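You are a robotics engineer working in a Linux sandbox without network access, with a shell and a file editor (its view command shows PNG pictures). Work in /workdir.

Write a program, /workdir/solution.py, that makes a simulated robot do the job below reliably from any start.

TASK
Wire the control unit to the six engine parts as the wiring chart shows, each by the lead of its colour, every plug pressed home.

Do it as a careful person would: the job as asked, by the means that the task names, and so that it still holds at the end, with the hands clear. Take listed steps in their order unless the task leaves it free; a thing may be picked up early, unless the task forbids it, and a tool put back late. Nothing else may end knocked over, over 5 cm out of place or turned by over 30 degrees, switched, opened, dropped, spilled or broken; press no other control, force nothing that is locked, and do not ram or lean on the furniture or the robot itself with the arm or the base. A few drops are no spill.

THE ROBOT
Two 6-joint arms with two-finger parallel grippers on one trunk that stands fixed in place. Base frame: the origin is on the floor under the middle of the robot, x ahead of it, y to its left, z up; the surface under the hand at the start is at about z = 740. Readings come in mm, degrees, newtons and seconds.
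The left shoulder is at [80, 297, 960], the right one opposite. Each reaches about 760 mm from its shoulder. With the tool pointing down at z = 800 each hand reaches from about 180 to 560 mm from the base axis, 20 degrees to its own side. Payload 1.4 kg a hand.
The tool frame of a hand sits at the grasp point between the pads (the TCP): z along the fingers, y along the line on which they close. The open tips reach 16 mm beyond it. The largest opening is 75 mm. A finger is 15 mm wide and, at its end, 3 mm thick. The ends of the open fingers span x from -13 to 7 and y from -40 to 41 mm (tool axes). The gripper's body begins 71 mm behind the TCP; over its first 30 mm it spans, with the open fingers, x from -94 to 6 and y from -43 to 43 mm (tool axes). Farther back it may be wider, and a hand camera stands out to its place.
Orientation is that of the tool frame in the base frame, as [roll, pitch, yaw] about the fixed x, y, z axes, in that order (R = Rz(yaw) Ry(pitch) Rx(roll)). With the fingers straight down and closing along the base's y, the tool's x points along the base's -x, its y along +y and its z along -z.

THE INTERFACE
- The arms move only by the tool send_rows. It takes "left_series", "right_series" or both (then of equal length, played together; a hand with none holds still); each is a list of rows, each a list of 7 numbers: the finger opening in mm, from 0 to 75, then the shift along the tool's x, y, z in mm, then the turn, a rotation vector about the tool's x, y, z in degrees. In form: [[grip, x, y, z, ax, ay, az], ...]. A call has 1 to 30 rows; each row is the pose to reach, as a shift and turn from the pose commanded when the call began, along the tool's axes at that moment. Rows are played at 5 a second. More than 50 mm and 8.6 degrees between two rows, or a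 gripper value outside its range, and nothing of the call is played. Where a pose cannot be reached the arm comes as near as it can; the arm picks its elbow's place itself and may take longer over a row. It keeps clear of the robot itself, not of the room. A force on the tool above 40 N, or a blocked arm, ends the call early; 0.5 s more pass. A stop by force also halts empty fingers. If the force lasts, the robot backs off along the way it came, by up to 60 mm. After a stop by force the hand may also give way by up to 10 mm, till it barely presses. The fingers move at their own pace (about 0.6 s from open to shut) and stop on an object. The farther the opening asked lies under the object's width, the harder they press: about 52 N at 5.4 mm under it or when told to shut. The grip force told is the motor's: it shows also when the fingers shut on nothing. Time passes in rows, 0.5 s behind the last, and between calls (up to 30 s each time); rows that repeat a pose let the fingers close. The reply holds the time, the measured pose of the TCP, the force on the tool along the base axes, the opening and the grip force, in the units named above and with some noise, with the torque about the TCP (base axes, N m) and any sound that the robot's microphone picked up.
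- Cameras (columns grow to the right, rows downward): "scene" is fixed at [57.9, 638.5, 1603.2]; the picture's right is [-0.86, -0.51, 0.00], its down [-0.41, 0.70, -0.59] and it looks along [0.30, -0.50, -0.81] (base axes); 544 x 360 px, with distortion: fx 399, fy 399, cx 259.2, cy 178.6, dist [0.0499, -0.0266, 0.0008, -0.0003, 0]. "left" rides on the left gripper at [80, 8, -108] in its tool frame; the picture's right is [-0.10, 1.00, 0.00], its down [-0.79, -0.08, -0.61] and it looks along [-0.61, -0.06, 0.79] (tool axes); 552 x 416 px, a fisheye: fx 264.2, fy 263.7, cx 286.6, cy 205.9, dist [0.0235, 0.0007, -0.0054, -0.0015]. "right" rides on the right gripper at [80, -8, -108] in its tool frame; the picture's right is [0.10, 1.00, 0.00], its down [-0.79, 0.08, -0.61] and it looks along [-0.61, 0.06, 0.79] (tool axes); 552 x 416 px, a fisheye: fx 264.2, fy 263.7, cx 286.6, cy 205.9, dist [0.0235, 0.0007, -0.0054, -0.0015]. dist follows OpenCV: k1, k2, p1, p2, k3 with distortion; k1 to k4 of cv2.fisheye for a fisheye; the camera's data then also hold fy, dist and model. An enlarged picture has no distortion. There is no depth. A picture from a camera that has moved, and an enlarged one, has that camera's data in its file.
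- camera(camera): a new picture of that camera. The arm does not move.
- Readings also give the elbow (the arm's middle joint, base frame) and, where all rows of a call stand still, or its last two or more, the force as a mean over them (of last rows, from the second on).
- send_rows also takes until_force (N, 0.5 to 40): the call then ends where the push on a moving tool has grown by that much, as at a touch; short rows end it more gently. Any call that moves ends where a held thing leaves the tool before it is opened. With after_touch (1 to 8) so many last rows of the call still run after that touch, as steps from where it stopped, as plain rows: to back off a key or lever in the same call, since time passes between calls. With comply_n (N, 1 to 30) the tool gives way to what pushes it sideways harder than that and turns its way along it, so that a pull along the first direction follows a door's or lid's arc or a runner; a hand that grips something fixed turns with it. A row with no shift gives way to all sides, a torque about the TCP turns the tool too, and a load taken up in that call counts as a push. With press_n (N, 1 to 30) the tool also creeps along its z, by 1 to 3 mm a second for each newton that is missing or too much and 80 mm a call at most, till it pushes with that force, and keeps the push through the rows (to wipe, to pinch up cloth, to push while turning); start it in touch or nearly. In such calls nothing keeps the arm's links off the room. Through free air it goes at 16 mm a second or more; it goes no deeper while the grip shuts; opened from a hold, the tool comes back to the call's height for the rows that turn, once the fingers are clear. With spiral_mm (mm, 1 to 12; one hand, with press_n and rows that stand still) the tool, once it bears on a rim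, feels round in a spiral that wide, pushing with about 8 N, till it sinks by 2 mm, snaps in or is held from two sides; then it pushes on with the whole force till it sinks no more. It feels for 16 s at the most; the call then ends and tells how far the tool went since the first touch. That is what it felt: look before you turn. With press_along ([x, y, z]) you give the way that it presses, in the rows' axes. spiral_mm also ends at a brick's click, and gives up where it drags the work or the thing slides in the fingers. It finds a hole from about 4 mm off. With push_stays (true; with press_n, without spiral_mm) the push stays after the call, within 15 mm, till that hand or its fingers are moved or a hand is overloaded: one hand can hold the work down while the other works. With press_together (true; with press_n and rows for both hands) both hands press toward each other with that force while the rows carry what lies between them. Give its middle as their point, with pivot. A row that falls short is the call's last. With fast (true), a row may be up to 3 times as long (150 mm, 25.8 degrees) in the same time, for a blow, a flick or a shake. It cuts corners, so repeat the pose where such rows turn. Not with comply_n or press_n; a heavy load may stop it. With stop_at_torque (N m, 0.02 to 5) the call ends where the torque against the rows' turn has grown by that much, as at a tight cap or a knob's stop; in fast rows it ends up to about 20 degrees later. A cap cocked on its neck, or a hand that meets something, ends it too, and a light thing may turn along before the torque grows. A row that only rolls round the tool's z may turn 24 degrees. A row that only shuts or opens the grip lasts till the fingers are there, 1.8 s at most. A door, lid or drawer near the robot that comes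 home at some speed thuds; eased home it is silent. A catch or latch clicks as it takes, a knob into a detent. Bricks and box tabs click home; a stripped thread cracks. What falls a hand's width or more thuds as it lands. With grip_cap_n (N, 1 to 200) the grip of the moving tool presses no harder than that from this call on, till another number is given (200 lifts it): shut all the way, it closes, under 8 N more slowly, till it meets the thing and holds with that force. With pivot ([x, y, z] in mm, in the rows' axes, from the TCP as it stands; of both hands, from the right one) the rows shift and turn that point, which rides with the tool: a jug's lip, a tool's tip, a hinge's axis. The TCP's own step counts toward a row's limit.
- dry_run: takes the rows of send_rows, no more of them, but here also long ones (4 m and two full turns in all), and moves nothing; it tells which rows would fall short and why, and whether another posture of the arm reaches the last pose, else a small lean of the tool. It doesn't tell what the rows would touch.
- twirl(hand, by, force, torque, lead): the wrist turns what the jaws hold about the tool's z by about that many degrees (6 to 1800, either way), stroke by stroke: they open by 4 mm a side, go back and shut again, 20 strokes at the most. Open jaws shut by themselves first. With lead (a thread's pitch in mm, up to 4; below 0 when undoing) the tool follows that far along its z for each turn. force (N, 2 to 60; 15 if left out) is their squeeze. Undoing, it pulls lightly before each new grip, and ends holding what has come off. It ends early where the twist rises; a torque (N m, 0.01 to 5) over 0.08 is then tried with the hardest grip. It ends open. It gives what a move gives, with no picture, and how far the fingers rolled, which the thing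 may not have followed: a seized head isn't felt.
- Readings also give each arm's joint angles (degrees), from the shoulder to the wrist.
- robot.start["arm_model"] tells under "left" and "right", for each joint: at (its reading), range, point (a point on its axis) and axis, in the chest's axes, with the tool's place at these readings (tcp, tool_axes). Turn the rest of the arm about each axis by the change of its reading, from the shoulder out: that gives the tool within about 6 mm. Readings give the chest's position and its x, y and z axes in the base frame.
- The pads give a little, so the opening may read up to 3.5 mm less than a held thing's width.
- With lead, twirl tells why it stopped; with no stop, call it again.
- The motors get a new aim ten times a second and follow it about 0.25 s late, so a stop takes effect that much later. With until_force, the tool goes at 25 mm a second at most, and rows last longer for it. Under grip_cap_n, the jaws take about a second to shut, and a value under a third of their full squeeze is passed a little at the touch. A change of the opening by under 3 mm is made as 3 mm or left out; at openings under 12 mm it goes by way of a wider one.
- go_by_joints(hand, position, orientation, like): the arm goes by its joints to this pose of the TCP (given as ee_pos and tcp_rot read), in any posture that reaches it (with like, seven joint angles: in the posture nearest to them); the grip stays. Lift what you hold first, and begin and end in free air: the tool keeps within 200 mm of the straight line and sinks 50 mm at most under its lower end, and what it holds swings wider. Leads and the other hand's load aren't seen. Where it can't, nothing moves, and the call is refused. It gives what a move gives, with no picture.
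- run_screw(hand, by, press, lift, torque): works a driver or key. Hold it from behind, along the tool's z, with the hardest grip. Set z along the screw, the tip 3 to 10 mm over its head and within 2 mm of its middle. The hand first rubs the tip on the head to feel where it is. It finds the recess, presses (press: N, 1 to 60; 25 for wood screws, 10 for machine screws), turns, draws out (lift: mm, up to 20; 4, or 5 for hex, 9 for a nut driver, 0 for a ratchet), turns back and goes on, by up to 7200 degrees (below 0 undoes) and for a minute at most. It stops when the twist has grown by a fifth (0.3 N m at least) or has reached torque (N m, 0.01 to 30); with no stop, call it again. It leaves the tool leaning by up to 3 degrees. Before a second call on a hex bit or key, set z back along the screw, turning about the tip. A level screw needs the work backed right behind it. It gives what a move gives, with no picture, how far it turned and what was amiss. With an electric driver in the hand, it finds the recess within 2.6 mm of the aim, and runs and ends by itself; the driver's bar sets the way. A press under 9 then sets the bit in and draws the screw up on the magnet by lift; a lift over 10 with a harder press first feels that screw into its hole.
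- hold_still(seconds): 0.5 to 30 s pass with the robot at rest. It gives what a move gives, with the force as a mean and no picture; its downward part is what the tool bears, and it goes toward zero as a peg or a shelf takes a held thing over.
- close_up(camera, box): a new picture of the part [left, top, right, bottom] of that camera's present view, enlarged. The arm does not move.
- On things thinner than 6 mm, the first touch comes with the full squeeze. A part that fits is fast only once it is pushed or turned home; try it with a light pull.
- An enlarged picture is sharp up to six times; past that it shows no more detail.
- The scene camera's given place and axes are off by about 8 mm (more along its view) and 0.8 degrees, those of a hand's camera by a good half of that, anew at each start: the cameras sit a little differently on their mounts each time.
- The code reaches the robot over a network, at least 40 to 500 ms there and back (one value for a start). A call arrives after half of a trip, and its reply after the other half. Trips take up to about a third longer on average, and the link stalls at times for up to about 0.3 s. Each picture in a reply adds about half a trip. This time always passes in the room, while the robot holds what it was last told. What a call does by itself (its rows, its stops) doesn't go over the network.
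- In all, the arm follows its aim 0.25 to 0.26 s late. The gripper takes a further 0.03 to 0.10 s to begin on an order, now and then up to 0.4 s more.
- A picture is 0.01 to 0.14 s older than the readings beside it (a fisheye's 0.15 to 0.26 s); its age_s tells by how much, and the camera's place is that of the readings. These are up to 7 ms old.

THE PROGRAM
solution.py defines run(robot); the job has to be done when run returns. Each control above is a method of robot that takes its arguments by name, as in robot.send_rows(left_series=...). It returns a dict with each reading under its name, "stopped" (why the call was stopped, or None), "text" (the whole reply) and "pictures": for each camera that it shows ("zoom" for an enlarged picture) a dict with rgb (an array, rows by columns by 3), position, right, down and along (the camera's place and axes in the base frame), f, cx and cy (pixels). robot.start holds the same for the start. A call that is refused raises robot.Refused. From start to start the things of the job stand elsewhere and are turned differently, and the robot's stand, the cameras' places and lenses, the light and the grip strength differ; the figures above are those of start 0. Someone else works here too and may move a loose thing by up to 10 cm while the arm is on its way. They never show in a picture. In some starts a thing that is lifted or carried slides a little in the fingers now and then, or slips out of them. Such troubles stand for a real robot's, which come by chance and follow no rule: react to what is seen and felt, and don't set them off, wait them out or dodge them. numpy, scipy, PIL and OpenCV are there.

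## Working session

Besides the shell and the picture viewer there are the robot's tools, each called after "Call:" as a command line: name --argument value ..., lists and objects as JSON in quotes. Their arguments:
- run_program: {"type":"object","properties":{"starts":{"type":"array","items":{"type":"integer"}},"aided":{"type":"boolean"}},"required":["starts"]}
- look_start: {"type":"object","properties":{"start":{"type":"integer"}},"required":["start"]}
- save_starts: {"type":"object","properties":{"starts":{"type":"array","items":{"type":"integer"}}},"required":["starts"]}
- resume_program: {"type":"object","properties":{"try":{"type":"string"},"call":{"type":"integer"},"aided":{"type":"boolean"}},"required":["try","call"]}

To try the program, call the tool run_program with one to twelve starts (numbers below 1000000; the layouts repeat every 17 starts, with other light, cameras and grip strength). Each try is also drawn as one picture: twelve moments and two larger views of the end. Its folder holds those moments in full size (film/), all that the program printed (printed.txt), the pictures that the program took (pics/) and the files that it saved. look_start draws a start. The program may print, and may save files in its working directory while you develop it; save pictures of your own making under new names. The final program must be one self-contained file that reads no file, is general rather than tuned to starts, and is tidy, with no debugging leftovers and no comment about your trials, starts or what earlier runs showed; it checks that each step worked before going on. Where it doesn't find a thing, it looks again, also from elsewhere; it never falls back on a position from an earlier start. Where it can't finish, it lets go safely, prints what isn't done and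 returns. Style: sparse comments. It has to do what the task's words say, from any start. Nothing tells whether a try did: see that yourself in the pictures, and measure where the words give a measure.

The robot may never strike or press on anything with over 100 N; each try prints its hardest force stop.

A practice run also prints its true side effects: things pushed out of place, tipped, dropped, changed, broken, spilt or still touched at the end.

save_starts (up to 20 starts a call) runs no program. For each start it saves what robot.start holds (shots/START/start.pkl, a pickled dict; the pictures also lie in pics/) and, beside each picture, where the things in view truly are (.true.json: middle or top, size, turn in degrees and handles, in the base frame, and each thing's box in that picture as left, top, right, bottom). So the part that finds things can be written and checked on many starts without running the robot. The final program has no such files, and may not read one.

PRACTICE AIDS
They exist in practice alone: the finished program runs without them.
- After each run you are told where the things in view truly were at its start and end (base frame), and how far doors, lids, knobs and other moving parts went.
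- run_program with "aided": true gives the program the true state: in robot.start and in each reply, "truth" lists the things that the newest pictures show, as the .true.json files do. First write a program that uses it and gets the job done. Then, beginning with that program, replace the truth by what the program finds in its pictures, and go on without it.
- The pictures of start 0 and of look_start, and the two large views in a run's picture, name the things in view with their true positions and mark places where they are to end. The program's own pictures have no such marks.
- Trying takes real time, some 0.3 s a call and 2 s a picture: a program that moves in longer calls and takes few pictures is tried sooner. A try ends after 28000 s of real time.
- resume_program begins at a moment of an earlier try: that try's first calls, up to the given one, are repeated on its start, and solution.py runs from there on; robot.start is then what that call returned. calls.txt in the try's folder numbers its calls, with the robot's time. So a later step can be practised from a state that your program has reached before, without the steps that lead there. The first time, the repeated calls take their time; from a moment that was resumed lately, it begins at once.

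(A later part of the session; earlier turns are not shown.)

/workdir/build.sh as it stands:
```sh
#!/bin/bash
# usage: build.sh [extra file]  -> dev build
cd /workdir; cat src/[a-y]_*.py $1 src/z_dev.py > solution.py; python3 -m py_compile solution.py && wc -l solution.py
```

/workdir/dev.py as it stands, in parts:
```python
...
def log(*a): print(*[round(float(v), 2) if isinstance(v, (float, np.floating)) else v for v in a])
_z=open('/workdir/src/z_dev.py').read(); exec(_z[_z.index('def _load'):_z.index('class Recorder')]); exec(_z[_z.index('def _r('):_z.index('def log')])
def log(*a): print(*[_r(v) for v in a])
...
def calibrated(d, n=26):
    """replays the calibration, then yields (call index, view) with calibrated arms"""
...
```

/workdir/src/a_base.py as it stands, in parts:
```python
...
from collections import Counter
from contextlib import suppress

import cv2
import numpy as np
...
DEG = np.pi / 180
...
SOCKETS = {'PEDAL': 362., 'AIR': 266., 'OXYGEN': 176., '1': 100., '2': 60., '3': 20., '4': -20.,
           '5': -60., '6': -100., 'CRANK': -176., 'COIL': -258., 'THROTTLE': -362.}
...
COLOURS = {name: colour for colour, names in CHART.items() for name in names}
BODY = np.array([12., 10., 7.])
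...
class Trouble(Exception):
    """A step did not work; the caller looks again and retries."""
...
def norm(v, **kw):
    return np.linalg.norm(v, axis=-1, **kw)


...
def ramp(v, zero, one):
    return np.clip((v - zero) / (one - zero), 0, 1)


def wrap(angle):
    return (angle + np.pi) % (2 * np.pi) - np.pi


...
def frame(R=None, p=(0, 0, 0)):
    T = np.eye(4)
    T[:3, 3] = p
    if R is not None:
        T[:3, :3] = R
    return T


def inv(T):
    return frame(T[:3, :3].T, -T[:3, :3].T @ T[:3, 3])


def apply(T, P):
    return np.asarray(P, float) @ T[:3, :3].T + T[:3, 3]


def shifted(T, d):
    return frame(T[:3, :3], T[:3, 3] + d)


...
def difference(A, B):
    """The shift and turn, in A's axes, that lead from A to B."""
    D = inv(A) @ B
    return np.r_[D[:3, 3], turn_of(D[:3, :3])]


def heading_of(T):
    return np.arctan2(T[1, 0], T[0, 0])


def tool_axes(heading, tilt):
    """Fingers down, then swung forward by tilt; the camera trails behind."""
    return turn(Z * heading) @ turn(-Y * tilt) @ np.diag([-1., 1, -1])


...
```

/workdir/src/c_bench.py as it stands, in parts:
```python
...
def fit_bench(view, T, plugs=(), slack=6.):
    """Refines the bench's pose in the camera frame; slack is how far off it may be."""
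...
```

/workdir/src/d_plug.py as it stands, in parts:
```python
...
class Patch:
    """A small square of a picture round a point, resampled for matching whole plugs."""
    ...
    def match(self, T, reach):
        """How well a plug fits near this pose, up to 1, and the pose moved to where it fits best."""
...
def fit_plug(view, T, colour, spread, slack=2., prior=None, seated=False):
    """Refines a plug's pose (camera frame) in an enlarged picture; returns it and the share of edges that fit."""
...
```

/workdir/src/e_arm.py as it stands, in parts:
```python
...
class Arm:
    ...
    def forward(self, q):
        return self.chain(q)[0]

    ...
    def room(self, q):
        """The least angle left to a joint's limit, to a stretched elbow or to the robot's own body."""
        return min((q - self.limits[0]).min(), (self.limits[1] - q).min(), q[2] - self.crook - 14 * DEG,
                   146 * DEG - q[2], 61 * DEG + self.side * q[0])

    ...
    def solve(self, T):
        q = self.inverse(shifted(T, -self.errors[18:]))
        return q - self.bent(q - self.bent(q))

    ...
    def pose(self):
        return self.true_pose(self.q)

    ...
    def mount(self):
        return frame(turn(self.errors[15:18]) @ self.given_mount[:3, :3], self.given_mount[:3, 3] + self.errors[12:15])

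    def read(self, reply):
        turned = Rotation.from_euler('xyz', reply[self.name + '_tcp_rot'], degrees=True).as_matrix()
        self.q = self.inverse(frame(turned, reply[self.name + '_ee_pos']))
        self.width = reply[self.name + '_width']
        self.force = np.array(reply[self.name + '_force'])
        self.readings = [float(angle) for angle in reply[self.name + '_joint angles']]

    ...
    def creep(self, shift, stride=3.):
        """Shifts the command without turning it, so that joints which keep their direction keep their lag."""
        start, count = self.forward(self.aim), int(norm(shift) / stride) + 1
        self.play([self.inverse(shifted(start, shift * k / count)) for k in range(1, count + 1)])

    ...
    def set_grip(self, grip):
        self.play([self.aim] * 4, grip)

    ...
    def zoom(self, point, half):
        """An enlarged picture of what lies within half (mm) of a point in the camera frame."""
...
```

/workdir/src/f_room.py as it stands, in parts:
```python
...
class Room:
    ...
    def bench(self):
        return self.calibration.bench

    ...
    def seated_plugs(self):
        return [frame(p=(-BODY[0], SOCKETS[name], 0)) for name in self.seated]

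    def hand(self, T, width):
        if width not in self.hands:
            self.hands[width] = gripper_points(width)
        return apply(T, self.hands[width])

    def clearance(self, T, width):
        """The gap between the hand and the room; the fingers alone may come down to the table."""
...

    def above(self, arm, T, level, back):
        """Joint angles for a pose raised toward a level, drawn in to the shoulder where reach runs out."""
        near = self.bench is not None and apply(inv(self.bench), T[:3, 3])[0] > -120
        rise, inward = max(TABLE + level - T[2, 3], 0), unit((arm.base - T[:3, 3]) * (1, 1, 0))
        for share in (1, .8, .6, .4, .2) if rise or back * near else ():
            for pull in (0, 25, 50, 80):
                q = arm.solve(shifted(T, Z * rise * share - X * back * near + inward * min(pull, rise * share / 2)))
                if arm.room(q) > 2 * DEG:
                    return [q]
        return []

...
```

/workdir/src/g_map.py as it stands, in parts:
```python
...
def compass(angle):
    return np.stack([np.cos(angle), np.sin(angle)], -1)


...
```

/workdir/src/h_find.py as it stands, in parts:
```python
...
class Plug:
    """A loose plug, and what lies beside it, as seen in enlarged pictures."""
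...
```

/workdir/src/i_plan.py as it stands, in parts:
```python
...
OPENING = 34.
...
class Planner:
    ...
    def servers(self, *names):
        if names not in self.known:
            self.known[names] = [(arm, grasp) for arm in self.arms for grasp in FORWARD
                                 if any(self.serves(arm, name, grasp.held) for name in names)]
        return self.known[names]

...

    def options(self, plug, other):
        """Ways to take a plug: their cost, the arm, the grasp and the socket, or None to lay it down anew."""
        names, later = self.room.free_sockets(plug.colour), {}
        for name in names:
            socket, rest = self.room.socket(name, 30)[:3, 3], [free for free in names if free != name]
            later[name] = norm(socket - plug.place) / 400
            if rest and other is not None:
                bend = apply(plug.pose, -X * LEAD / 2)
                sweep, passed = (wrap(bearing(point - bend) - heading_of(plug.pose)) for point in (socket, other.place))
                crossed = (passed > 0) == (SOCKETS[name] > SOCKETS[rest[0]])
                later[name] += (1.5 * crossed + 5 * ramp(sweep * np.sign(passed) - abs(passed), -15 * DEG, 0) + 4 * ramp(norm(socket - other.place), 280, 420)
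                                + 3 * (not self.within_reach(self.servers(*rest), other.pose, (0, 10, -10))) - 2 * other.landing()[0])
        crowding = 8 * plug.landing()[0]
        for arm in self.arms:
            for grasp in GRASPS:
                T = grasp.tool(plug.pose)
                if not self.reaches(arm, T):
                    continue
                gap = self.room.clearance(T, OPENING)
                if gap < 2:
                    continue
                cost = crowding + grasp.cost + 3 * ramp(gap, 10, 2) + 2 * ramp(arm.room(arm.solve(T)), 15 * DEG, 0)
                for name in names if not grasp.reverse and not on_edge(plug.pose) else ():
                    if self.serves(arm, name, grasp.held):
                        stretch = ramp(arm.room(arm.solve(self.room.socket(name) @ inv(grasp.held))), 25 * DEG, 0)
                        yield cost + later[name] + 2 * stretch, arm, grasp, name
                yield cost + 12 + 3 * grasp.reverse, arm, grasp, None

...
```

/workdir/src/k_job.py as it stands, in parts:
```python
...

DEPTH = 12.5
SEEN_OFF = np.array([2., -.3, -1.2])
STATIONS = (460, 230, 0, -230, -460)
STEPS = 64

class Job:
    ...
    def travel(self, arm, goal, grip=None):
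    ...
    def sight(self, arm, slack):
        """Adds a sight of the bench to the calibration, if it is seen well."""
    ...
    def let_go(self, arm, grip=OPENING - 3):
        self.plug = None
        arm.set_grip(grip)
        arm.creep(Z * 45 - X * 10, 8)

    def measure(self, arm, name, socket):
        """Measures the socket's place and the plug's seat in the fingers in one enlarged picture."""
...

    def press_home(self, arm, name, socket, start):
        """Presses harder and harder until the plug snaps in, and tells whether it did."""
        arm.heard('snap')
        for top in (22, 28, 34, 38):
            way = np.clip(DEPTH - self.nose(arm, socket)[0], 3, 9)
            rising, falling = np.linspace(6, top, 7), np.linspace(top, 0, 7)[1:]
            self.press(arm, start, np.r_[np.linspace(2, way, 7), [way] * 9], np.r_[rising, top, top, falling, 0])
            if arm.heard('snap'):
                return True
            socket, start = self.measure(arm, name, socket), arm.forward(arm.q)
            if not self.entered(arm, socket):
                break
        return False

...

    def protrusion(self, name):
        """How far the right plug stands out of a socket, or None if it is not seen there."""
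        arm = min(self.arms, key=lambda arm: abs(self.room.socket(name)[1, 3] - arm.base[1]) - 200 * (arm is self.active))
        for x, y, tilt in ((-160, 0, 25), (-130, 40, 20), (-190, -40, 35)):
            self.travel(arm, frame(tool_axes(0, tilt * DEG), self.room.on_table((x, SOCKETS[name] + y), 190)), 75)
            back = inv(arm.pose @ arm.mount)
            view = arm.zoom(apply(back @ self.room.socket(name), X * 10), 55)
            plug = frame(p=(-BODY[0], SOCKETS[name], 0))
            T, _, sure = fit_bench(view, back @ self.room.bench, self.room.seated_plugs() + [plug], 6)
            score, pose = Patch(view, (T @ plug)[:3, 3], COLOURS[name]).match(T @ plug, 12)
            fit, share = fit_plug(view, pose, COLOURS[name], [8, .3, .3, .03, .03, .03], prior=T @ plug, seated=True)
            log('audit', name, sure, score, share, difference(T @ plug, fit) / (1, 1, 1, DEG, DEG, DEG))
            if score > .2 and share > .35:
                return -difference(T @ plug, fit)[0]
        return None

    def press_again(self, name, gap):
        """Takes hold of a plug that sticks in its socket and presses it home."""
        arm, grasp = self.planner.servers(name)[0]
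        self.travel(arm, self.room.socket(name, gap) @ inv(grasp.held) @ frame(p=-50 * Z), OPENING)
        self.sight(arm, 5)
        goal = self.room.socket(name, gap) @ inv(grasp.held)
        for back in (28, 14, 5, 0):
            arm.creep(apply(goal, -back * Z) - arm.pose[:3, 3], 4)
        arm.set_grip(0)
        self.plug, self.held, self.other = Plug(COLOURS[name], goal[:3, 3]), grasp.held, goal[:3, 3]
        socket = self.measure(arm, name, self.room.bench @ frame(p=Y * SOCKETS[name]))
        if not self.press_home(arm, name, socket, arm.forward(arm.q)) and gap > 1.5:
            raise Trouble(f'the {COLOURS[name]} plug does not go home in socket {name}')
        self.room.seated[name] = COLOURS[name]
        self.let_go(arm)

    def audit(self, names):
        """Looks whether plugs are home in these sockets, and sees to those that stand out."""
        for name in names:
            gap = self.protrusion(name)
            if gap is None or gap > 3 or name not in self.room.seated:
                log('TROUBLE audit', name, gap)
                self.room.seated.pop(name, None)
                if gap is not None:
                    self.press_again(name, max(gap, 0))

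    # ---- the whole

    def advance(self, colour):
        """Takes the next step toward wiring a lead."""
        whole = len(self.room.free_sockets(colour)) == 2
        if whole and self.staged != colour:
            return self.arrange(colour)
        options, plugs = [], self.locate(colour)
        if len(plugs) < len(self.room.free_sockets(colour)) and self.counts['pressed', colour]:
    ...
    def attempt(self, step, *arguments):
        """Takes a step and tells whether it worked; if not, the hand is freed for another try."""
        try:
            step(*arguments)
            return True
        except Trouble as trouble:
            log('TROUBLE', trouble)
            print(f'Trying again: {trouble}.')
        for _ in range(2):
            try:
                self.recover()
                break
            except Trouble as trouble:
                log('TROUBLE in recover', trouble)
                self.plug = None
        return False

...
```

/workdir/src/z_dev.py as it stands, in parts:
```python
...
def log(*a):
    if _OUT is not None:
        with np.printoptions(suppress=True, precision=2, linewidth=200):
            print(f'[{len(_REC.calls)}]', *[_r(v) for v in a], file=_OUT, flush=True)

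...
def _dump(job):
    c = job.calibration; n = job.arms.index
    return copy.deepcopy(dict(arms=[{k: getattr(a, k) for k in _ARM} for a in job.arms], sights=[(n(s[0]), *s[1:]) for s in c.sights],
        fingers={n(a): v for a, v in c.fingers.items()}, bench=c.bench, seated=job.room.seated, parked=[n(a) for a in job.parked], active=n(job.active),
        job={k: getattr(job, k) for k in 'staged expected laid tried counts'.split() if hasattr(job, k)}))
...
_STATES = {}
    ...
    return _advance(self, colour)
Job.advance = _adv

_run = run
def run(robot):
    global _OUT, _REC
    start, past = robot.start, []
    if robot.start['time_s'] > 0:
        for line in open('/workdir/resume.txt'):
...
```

View /workdir/v/m.png

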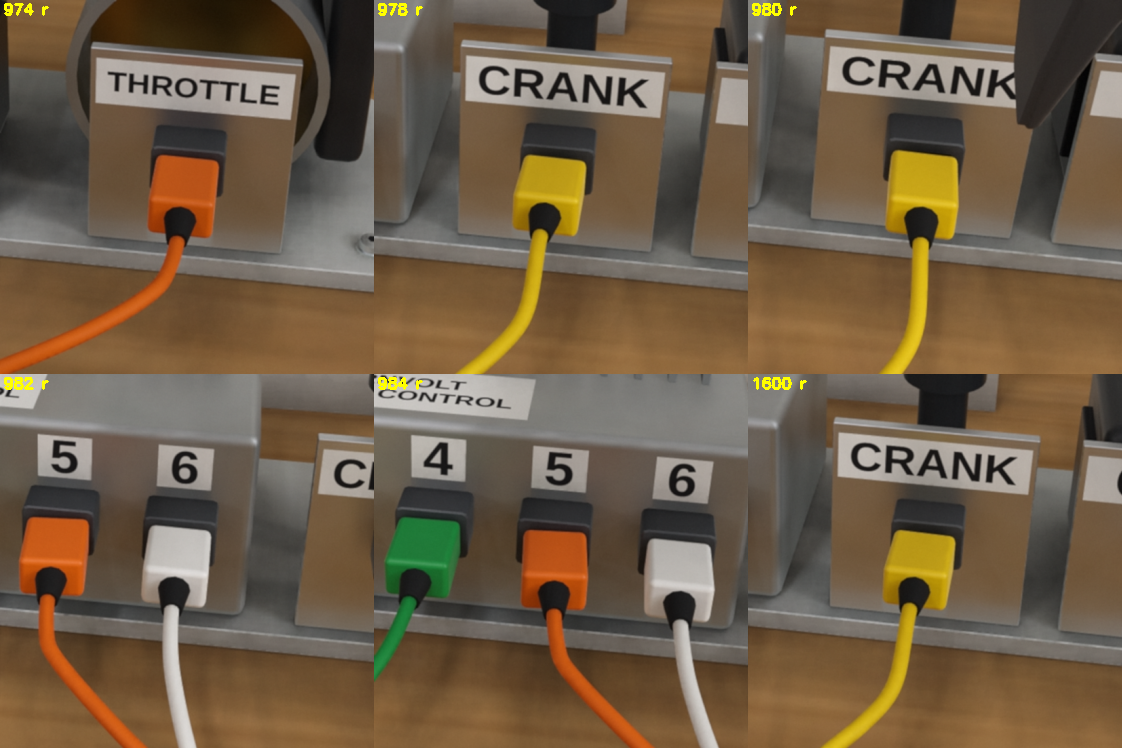

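```bash
cd /workdir && head -2 runs/025_start2/calls.txt; grep -E "^(93[5-7]|97[1-3]) " runs/025_start2/calls.txt; grep STEP runs/025_start2/out.txt | tail -3; python3 - <<'E'
p='src/k_job.py'; s=open(p).read()
a=s.index("    def protrusion("); b=s.index("    # ---- the whole")
s=s[:a]+'''    def protrusion(self, name):
        """How far the right plug stands out of a socket, seen from aside, or None if it is not seen there."""
        plug, colour, gaps = frame(p=(-BODY[0], SOCKETS[name], 0)), COLOURS[name], []
        for arm, goal in islice(self.planner.outlooks(name, self.active), 3):
            self.travel(arm, goal, 75)
            back = inv(arm.pose @ arm.mount)
            view = arm.zoom(apply(back @ self.room.socket(name), X * 10), 55)
            T, _, sure = fit_bench(view, back @ self.room.bench, self.room.seated_plugs() + [plug], 6)
            score, start = Patch(view, (T @ plug)[:3, 3], colour).match(T @ plug, 12)
            fit, share = fit_plug(view, start, colour, [8, 1, 1, .05, .05, .08], prior=T @ plug, seated=True)
            gap = HOME - difference(T @ plug, fit)[0]
            log('audit', name, arm.name, sure, score, share, difference(T @ plug, fit) / (1, 1, 1, DEG, DEG, DEG))
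            if score > .25 and share > .35:
                gaps.append(gap)
                if sure > .5 and share > .5 and gap < 1:
                    return gap
        return np.median(gaps) if gaps else None

    def press_again(self, name, gap):
        """Takes hold of a plug that sticks in its socket and presses it home."""
        arm, grasp = self.planner.servers(name)[0]
        self.travel(arm, self.room.socket(name, gap) @ inv(grasp.held) @ frame(p=-50 * Z), OPENING)
        self.sight(arm, 5)
        goal = self.room.socket(name, gap) @ inv(grasp.held)
        for back in (28, 14, 5, 0):
            arm.creep(apply(goal, -back * Z) - arm.pose[:3, 3], 4)
        arm.set_grip(0)
        log('again', arm.width, arm.pose[:3, 3] - goal[:3, 3])
        if arm.width < 17:
            raise Trouble(f'the fingers missed the plug in socket {name}')
        self.plug, self.held = Plug(COLOURS[name], goal[:3, 3]), grasp.held
        try:
            socket = self.measure(arm, name, self.room.bench @ frame(p=Y * SOCKETS[name]))
            self.press_home(arm, name, socket, arm.forward(arm.q), PUSHES[1:3])
        finally:
            self.let_go(arm)

    def audit(self, names):
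        """Looks whether plugs are home in these sockets, and presses those that stand out."""
        for name in names:
            gap = self.protrusion(name)
            for _ in range(3):
                if gap is None or gap < 1.2 and name in self.room.seated:
                    break
                log('TROUBLE audit', name, gap)
                self.room.seated[name] = COLOURS[name]
                self.attempt(self.press_again, name, max(gap, 0))
                gap = self.protrusion(name)
            if gap is None or gap > 2:
                log('TROUBLE audit: not home', name, gap)
                self.room.seated.pop(name, None)

'''+s[b:]
s=s.replace("def press_home(self, arm, name, socket, start):","def press_home(self, arm, name, socket, start, pushes=PUSHES):").replace("for top in (22, 28, 34, 38):","for top in pushes:")
s=s.replace("DEPTH = 12.5\n","DEPTH = 12.5\nHOME = .8\nPUSHES = (22, 28, 34, 38)\n")
s=s.replace("            print(f'Trying again: {trouble}.')\n","")
open(p,'w').write(s)
p='src/a_base.py'; s=open(p).read()
s=s.replace("from contextlib import suppress\n","from contextlib import suppress\nfrom itertools import islice\n")
open(p,'w').write(s)
p='src/i_plan.py'; s=open(p).read()
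s=s.replace('''    def options(self, plug, other):''','''    def outlooks(self, name, active):
        """Arms and tool poses from which a socket is seen from aside."""
        for slant in (60, 45, 25):
            for arm in (active, active.partner):
                for heading in np.array([-slant, slant]) * arm.side * DEG:
                    eye = apply(self.room.socket(name), (*-195 * compass(heading), 175))
                    for tilt in (20, 30, 40):
                        R = tool_axes(heading_of(self.room.bench) + heading, tilt * DEG)
                        T = frame(R, eye - R @ arm.mount[:3, 3])
                        if arm.room(arm.solve(T)) > 4 * DEG and self.room.clearance(T, 75) > 15:
                            yield arm, T
                            break

    def options(self, plug, other):''')
s=s.replace('''                cost = crowding + grasp.cost + 3 * ramp(gap, 10, 2) + 2 * ramp(arm.room(arm.solve(T)), 15 * DEG, 0)''','''                cost = (crowding + grasp.cost + 3 * ramp(gap, 10, 2) + 2 * ramp(arm.room(arm.solve(T)), 15 * DEG, 0)
                        + 5 * ramp(self.room.strand_gap(T), 18, 4))''')
open(p,'w').write(s)
p='src/f_room.py'; s=open(p).read()
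s=s.replace('''    def above(self''','''    def strand_gap(self, T):
        """The gap between the open fingers and the cables that hang from seated plugs."""
        fingers = apply(inv(self.bench), self.hand(T, 34)[:-250])
        strands = [(x, SOCKETS[name], z) for name in self.seated for x, z in ((-36, 0), (-48, -2), (-60, -6), (-72, -13), (-84, -22))]
        return norm(fingers[:, None] - np.reshape(strands, (-1, 3))).min(initial=100)

    def above(self''')
open(p,'w').write(s)
p='src/z_dev.py'; s=open(p).read()
s=s.replace("Job.advance = _adv\n","""Job.advance = _adv
_audit = Job.audit
def _aud(self, names):
    _STATES[len(_REC.calls)] = _dump(self); log('STEP audit')
    return _audit(self, names)
Job.audit = _aud
""")
open(p,'w').write(s)
E
cat > t38.py <<'E'
from dev import *
for d in sys.argv[1:]:
    job,gen=calibrated(d); print(job.room.bench[:3,3])
    for dx,dy in((0,0),(85,-100),(85,0)):
      b=job.calibration.bench.copy(); job.calibration.bench=shifted(b,(dx,dy,0))
      print([(n,[(a.name[0],int(round(wrap(heading_of(T)+np.pi)/DEG))) for a,T in islice(job.planner.outlooks(n,job.arms[1]),3)]) for n in ('THROTTLE','CRANK','5','3','1','AIR','PEDAL')])
      job.calibration.bench=b
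E
python3 t38.py 023_start2
```

```text
1 2.4 s send_rows
2 5.0 s send_rows
935 1827.4 s send_rows
936 1829.5 s send_rows
937 1833.1 s send_rows
971 1889.5 s send_rows
972 1891.5 s send_rows
973 1895.2 s send_rows
[884] STEP white
[904] STEP white
[936] STEP white
[485.57 142.96 787.  ]
[('THROTTLE', [('r', 60), ('r', -60), ('l', -60)]), ('CRANK', [('r', 60), ('l', -60), ('r', 45)]), ('5', [('r', 60), ('l', -60), ('l', 60)]), ('3', [('r', 60), ('l', -60), ('l', 60)]), ('1', [('l', -60), ('l', 60), ('l', -45)]), ('AIR', [('l', -60), ('l', 60), ('l', -45)]), ('PEDAL', [('l', -60), ('l', 60), ('l', -45)])]
[('THROTTLE', [('r', 60), ('r', -60), ('r', 45)]), ('CRANK', [('r', 60), ('l', -60), ('r', 45)]), ('5', [('r', 60), ('l', -60), ('r', 45)]), ('3', [('r', 60), ('l', -60), ('r', 45)]), ('1', [('r', 60), ('l', -60), ('r', 45)]), ('AIR', [('l', -60), ('l', 60), ('l', -45)]), ('PEDAL', [('l', -60), ('l', 60), ('l', -45)])]
[('THROTTLE', [('r', 60), ('r', -60), ('r', 45)]), ('CRANK', [('r', 60), ('l', -60), ('r', 45)]), ('5', [('r', 60), ('l', -60), ('r', 45)]), ('3', [('l', -60), ('l', 60), ('r', 45)]), ('1', [('l', -60), ('l', 60), ('l', -45)]), ('AIR', [('l', -60), ('l', 60), ('l', -45)]), ('PEDAL', [('l', 60), ('l', -45), ('l', 45)])]
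```

```bash
cd /workdir && ./build.sh; printf "025_start2 936\n023_start5 374\n" > resume.txt
```

```text
2066 solution.py
```

Call:
resume_program --try "025_start2" --call 936

```text
start 2: the program ran to its end; ended at 1983 s after 85 calls; force stops 1, the hardest at 40 N; side effects: none; picture: runs/026_start2/film.png
truly, at the start (base frame, mm): blue lead middle [473.0, -142.0, 772.0]; blue plug middle [431.0, -33.0, 747.0], turned 13.0 degrees; blue plug middle [475.0, -21.0, 747.0], turned 14.0 degrees; red lead middle [400.0, 77.0, 743.0]; red plug middle [325.0, 183.0, 747.0], turned 25.0 degrees; red plug middle [367.0, 203.0, 747.0], turned 25.0 degrees; yellow lead middle [369.0, -155.0, 743.0]; yellow plug middle [326.0, -32.0, 747.0], turned 9.0 degrees; yellow plug middle [372.0, -25.0, 747.0], turned 9.0 degrees; green lead middle [294.0, 451.0, 743.0]; green plug middle [255.0, 327.0, 747.0], turned 173.0 degrees; green plug middle [301.0, 321.0, 747.0], turned 173.0 degrees; orange lead middle [219.0, 244.0, 743.0]; orange plug middle [230.0, 114.0, 747.0], turned -165.0 degrees; orange plug middle [274.0, 126.0, 747.0], turned -165.0 degrees; white lead middle [463.0, 422.0, 743.0]
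truly, at the end (base frame, mm): blue lead middle [406.0, 341.0, 782.0]; blue plug middle [479.0, 406.0, 788.0], turned -90.0 degrees; blue plug middle [479.0, 240.0, 788.0], turned -90.0 degrees; red lead middle [410.0, 355.0, 766.0]; red plug middle [479.0, 200.0, 788.0], turned -91.0 degrees; red plug middle [479.0, 502.0, 788.0], turned -89.0 degrees; yellow lead middle [366.0, 72.0, 760.0]; yellow plug middle [479.0, 160.0, 788.0], turned -90.0 degrees; yellow plug middle [478.0, -35.0, 788.0], turned -93.0 degrees; green lead middle [380.0, 222.0, 763.0]; green plug middle [479.0, 316.0, 787.0], turned -90.0 degrees; green plug middle [479.0, 120.0, 787.0], turned -90.0 degrees; orange lead middle [400.0, -71.0, 777.0]; orange plug middle [479.0, -222.0, 788.0], turned 89.0 degrees; orange plug middle [478.0, 79.0, 788.0], turned -86.0 degrees; white lead middle [360.0, -47.0, 763.0]
All twelve plugs are home.
```

```bash
cd /workdir; grep -E "audit|TROUBLE|again|HEARD|press|Error" runs/026_start2/out.txt | cut -c1-130
```

```text
[967] press 5 [ 6.18 -1.97  0.64] [-8.6 -2.7 -0.1] False
[969] HEARD snap
[969] press 22.0 [ 5.21  3.64 -0.7 ] [0.6 0.3 1.2] snap
[971] STEP audit
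[973] audit THROTTLE right 0.8 0.58 0.58 [ 1.35  0.1  -0.26 -0.5   0.71 -1.35]
[975] audit COIL right 0.73 0.62 0.9 [ 1.34  0.52 -0.6  -1.59 -0.23  0.03]
[977] audit CRANK right 0.78 0.66 0.81 [-1.64  1.42  0.91 -0.67  3.29 -2.83]
[980] audit CRANK left 0.75 0.66 0.67 [-0.72 -0.39 -0.24  0.14  3.69 -2.12]
[983] audit CRANK right 0.99 0.69 0.68 [-1.62  1.34  0.99 -0.07  3.36 -2.72]
[983] TROUBLE audit CRANK 2.42
[991] again 19.1 [-0.11 -0.09 -1.07]
[993] press 28.0 [2.38 0.25 0.54] [-2.1  2.4 -1.9] False
[995] press stop the left arm stopped short: stopped in row 10 (left hand): the force on the tool passed its limit at 40 N (the re
[995] press 34.0 [1.28 2.66 1.27] [-3.2  1.3 -4.3] False
[1001] audit CRANK left 0.77 0.65 0.82 [ 1.78 -0.4  -0.65  2.84  1.42 -2.  ]
[1003] audit 6 left 0.92 0.27 0.62 [ 1.24  0.15 -0.45 -0.3  -0.88  0.19]
[1005] audit 5 left 0.92 0.62 0.67 [ 0.14 -0.53  0.11 -0.19 -0.59  3.57]
[1007] audit 4 left 0.93 0.64 0.62 [ 1.06  0.2  -0.4   0.68 -1.53 -0.91]
[1009] audit 3 left 0.92 0.61 0.82 [ 1.49 -0.42 -0.45  1.61 -1.28  1.19]
[1011] audit 2 left 0.91 0.61 0.62 [ 1.08 -0.12 -0.1   0.69 -0.36 -1.98]
[1013] audit 1 left 0.78 0.66 0.92 [ 0.93 -0.52 -0.21  0.76 -0.2   0.38]
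[1015] audit OXYGEN left 0.78 0.66 0.69 [ 0.7  -0.42 -0.09  0.9  -0.79 -0.16]
[1017] audit AIR left 0.76 0.66 0.84 [ 1.22 -0.63 -0.42  1.75  0.08  0.71]
[1019] audit PEDAL left 0.74 0.64 0.56 [ 0.97 -0.37  0.19  0.92  0.6   0.32]
```

```bash
cd /workdir && python3 - <<'E'
p='src/k_job.py'; s=open(p).read()
s=s.replace("HOME = .8","HOME = 1.1")
s=s.replace("def press_again(self, name, gap):","def press_again(self, name, gap, pushes):").replace("arm.forward(arm.q), PUSHES[1:3])","arm.forward(arm.q), pushes)")
s=s.replace('''            for _ in range(3):
                if gap is None or gap < 1.2 and name in self.room.seated:''','''            for tries in (1, 2, 3):
                if gap is None or gap < 1.2 and name in self.room.seated:''').replace("self.attempt(self.press_again, name, max(gap, 0))","self.attempt(self.press_again, name, max(gap, 0), PUSHES[:tries])")
s=s.replace("            if score > .25 and share > .35:","            if score + share > .7 and share > .35:")
s=s.replace("if sure > .5 and share > .5 and gap < 1:","if sure > .5 and share > .5 and gap < 1.2:")
open(p,'w').write(s)
E
./build.sh
cat > summ.py <<'E'
import sys,glob,re,collections
for d in sorted(glob.glob('runs/'+sys.argv[1]+'_*'),key=lambda d:int(d.split('start')[1])):
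    L=open(d+'/out.txt').read().split('\n'); n=int(d.split('start')[1]); out=[]
    for l in L:
        w=l.split()
        if len(w)<2: continue
        if w[1]=='PLAN' and w[2] in('park','stage'): out.append(w[2][0]+w[3][0].upper())
        elif w[1]=='SEATED': out.append('+'+w[2][:2])
        elif w[1]=='lay': out.append('lay'+('E' if float(w[-1])<16 else ''))
        elif w[1]=='TROUBLE': out.append('!'+w[0]+' '.join(w[2:])[:60].replace('the ','')+'!')
        elif w[1]=='HEARD' and w[2]!='snap': out.append('*'+w[0]+' '.join(w[2:]))
        elif 'Error' in l: out.append(l)
        elif w[1]=='cpu': out.append(w[0])
    print(n,f'L{n%17}',' '.join(out)[:int(sys.argv[2]) if len(sys.argv)>2 else 700],'|',open(d+'/printed.txt').read().strip()[-60:].replace('All twelve plugs are home.','OK'))
E
```

```text
2066 solution.py
```

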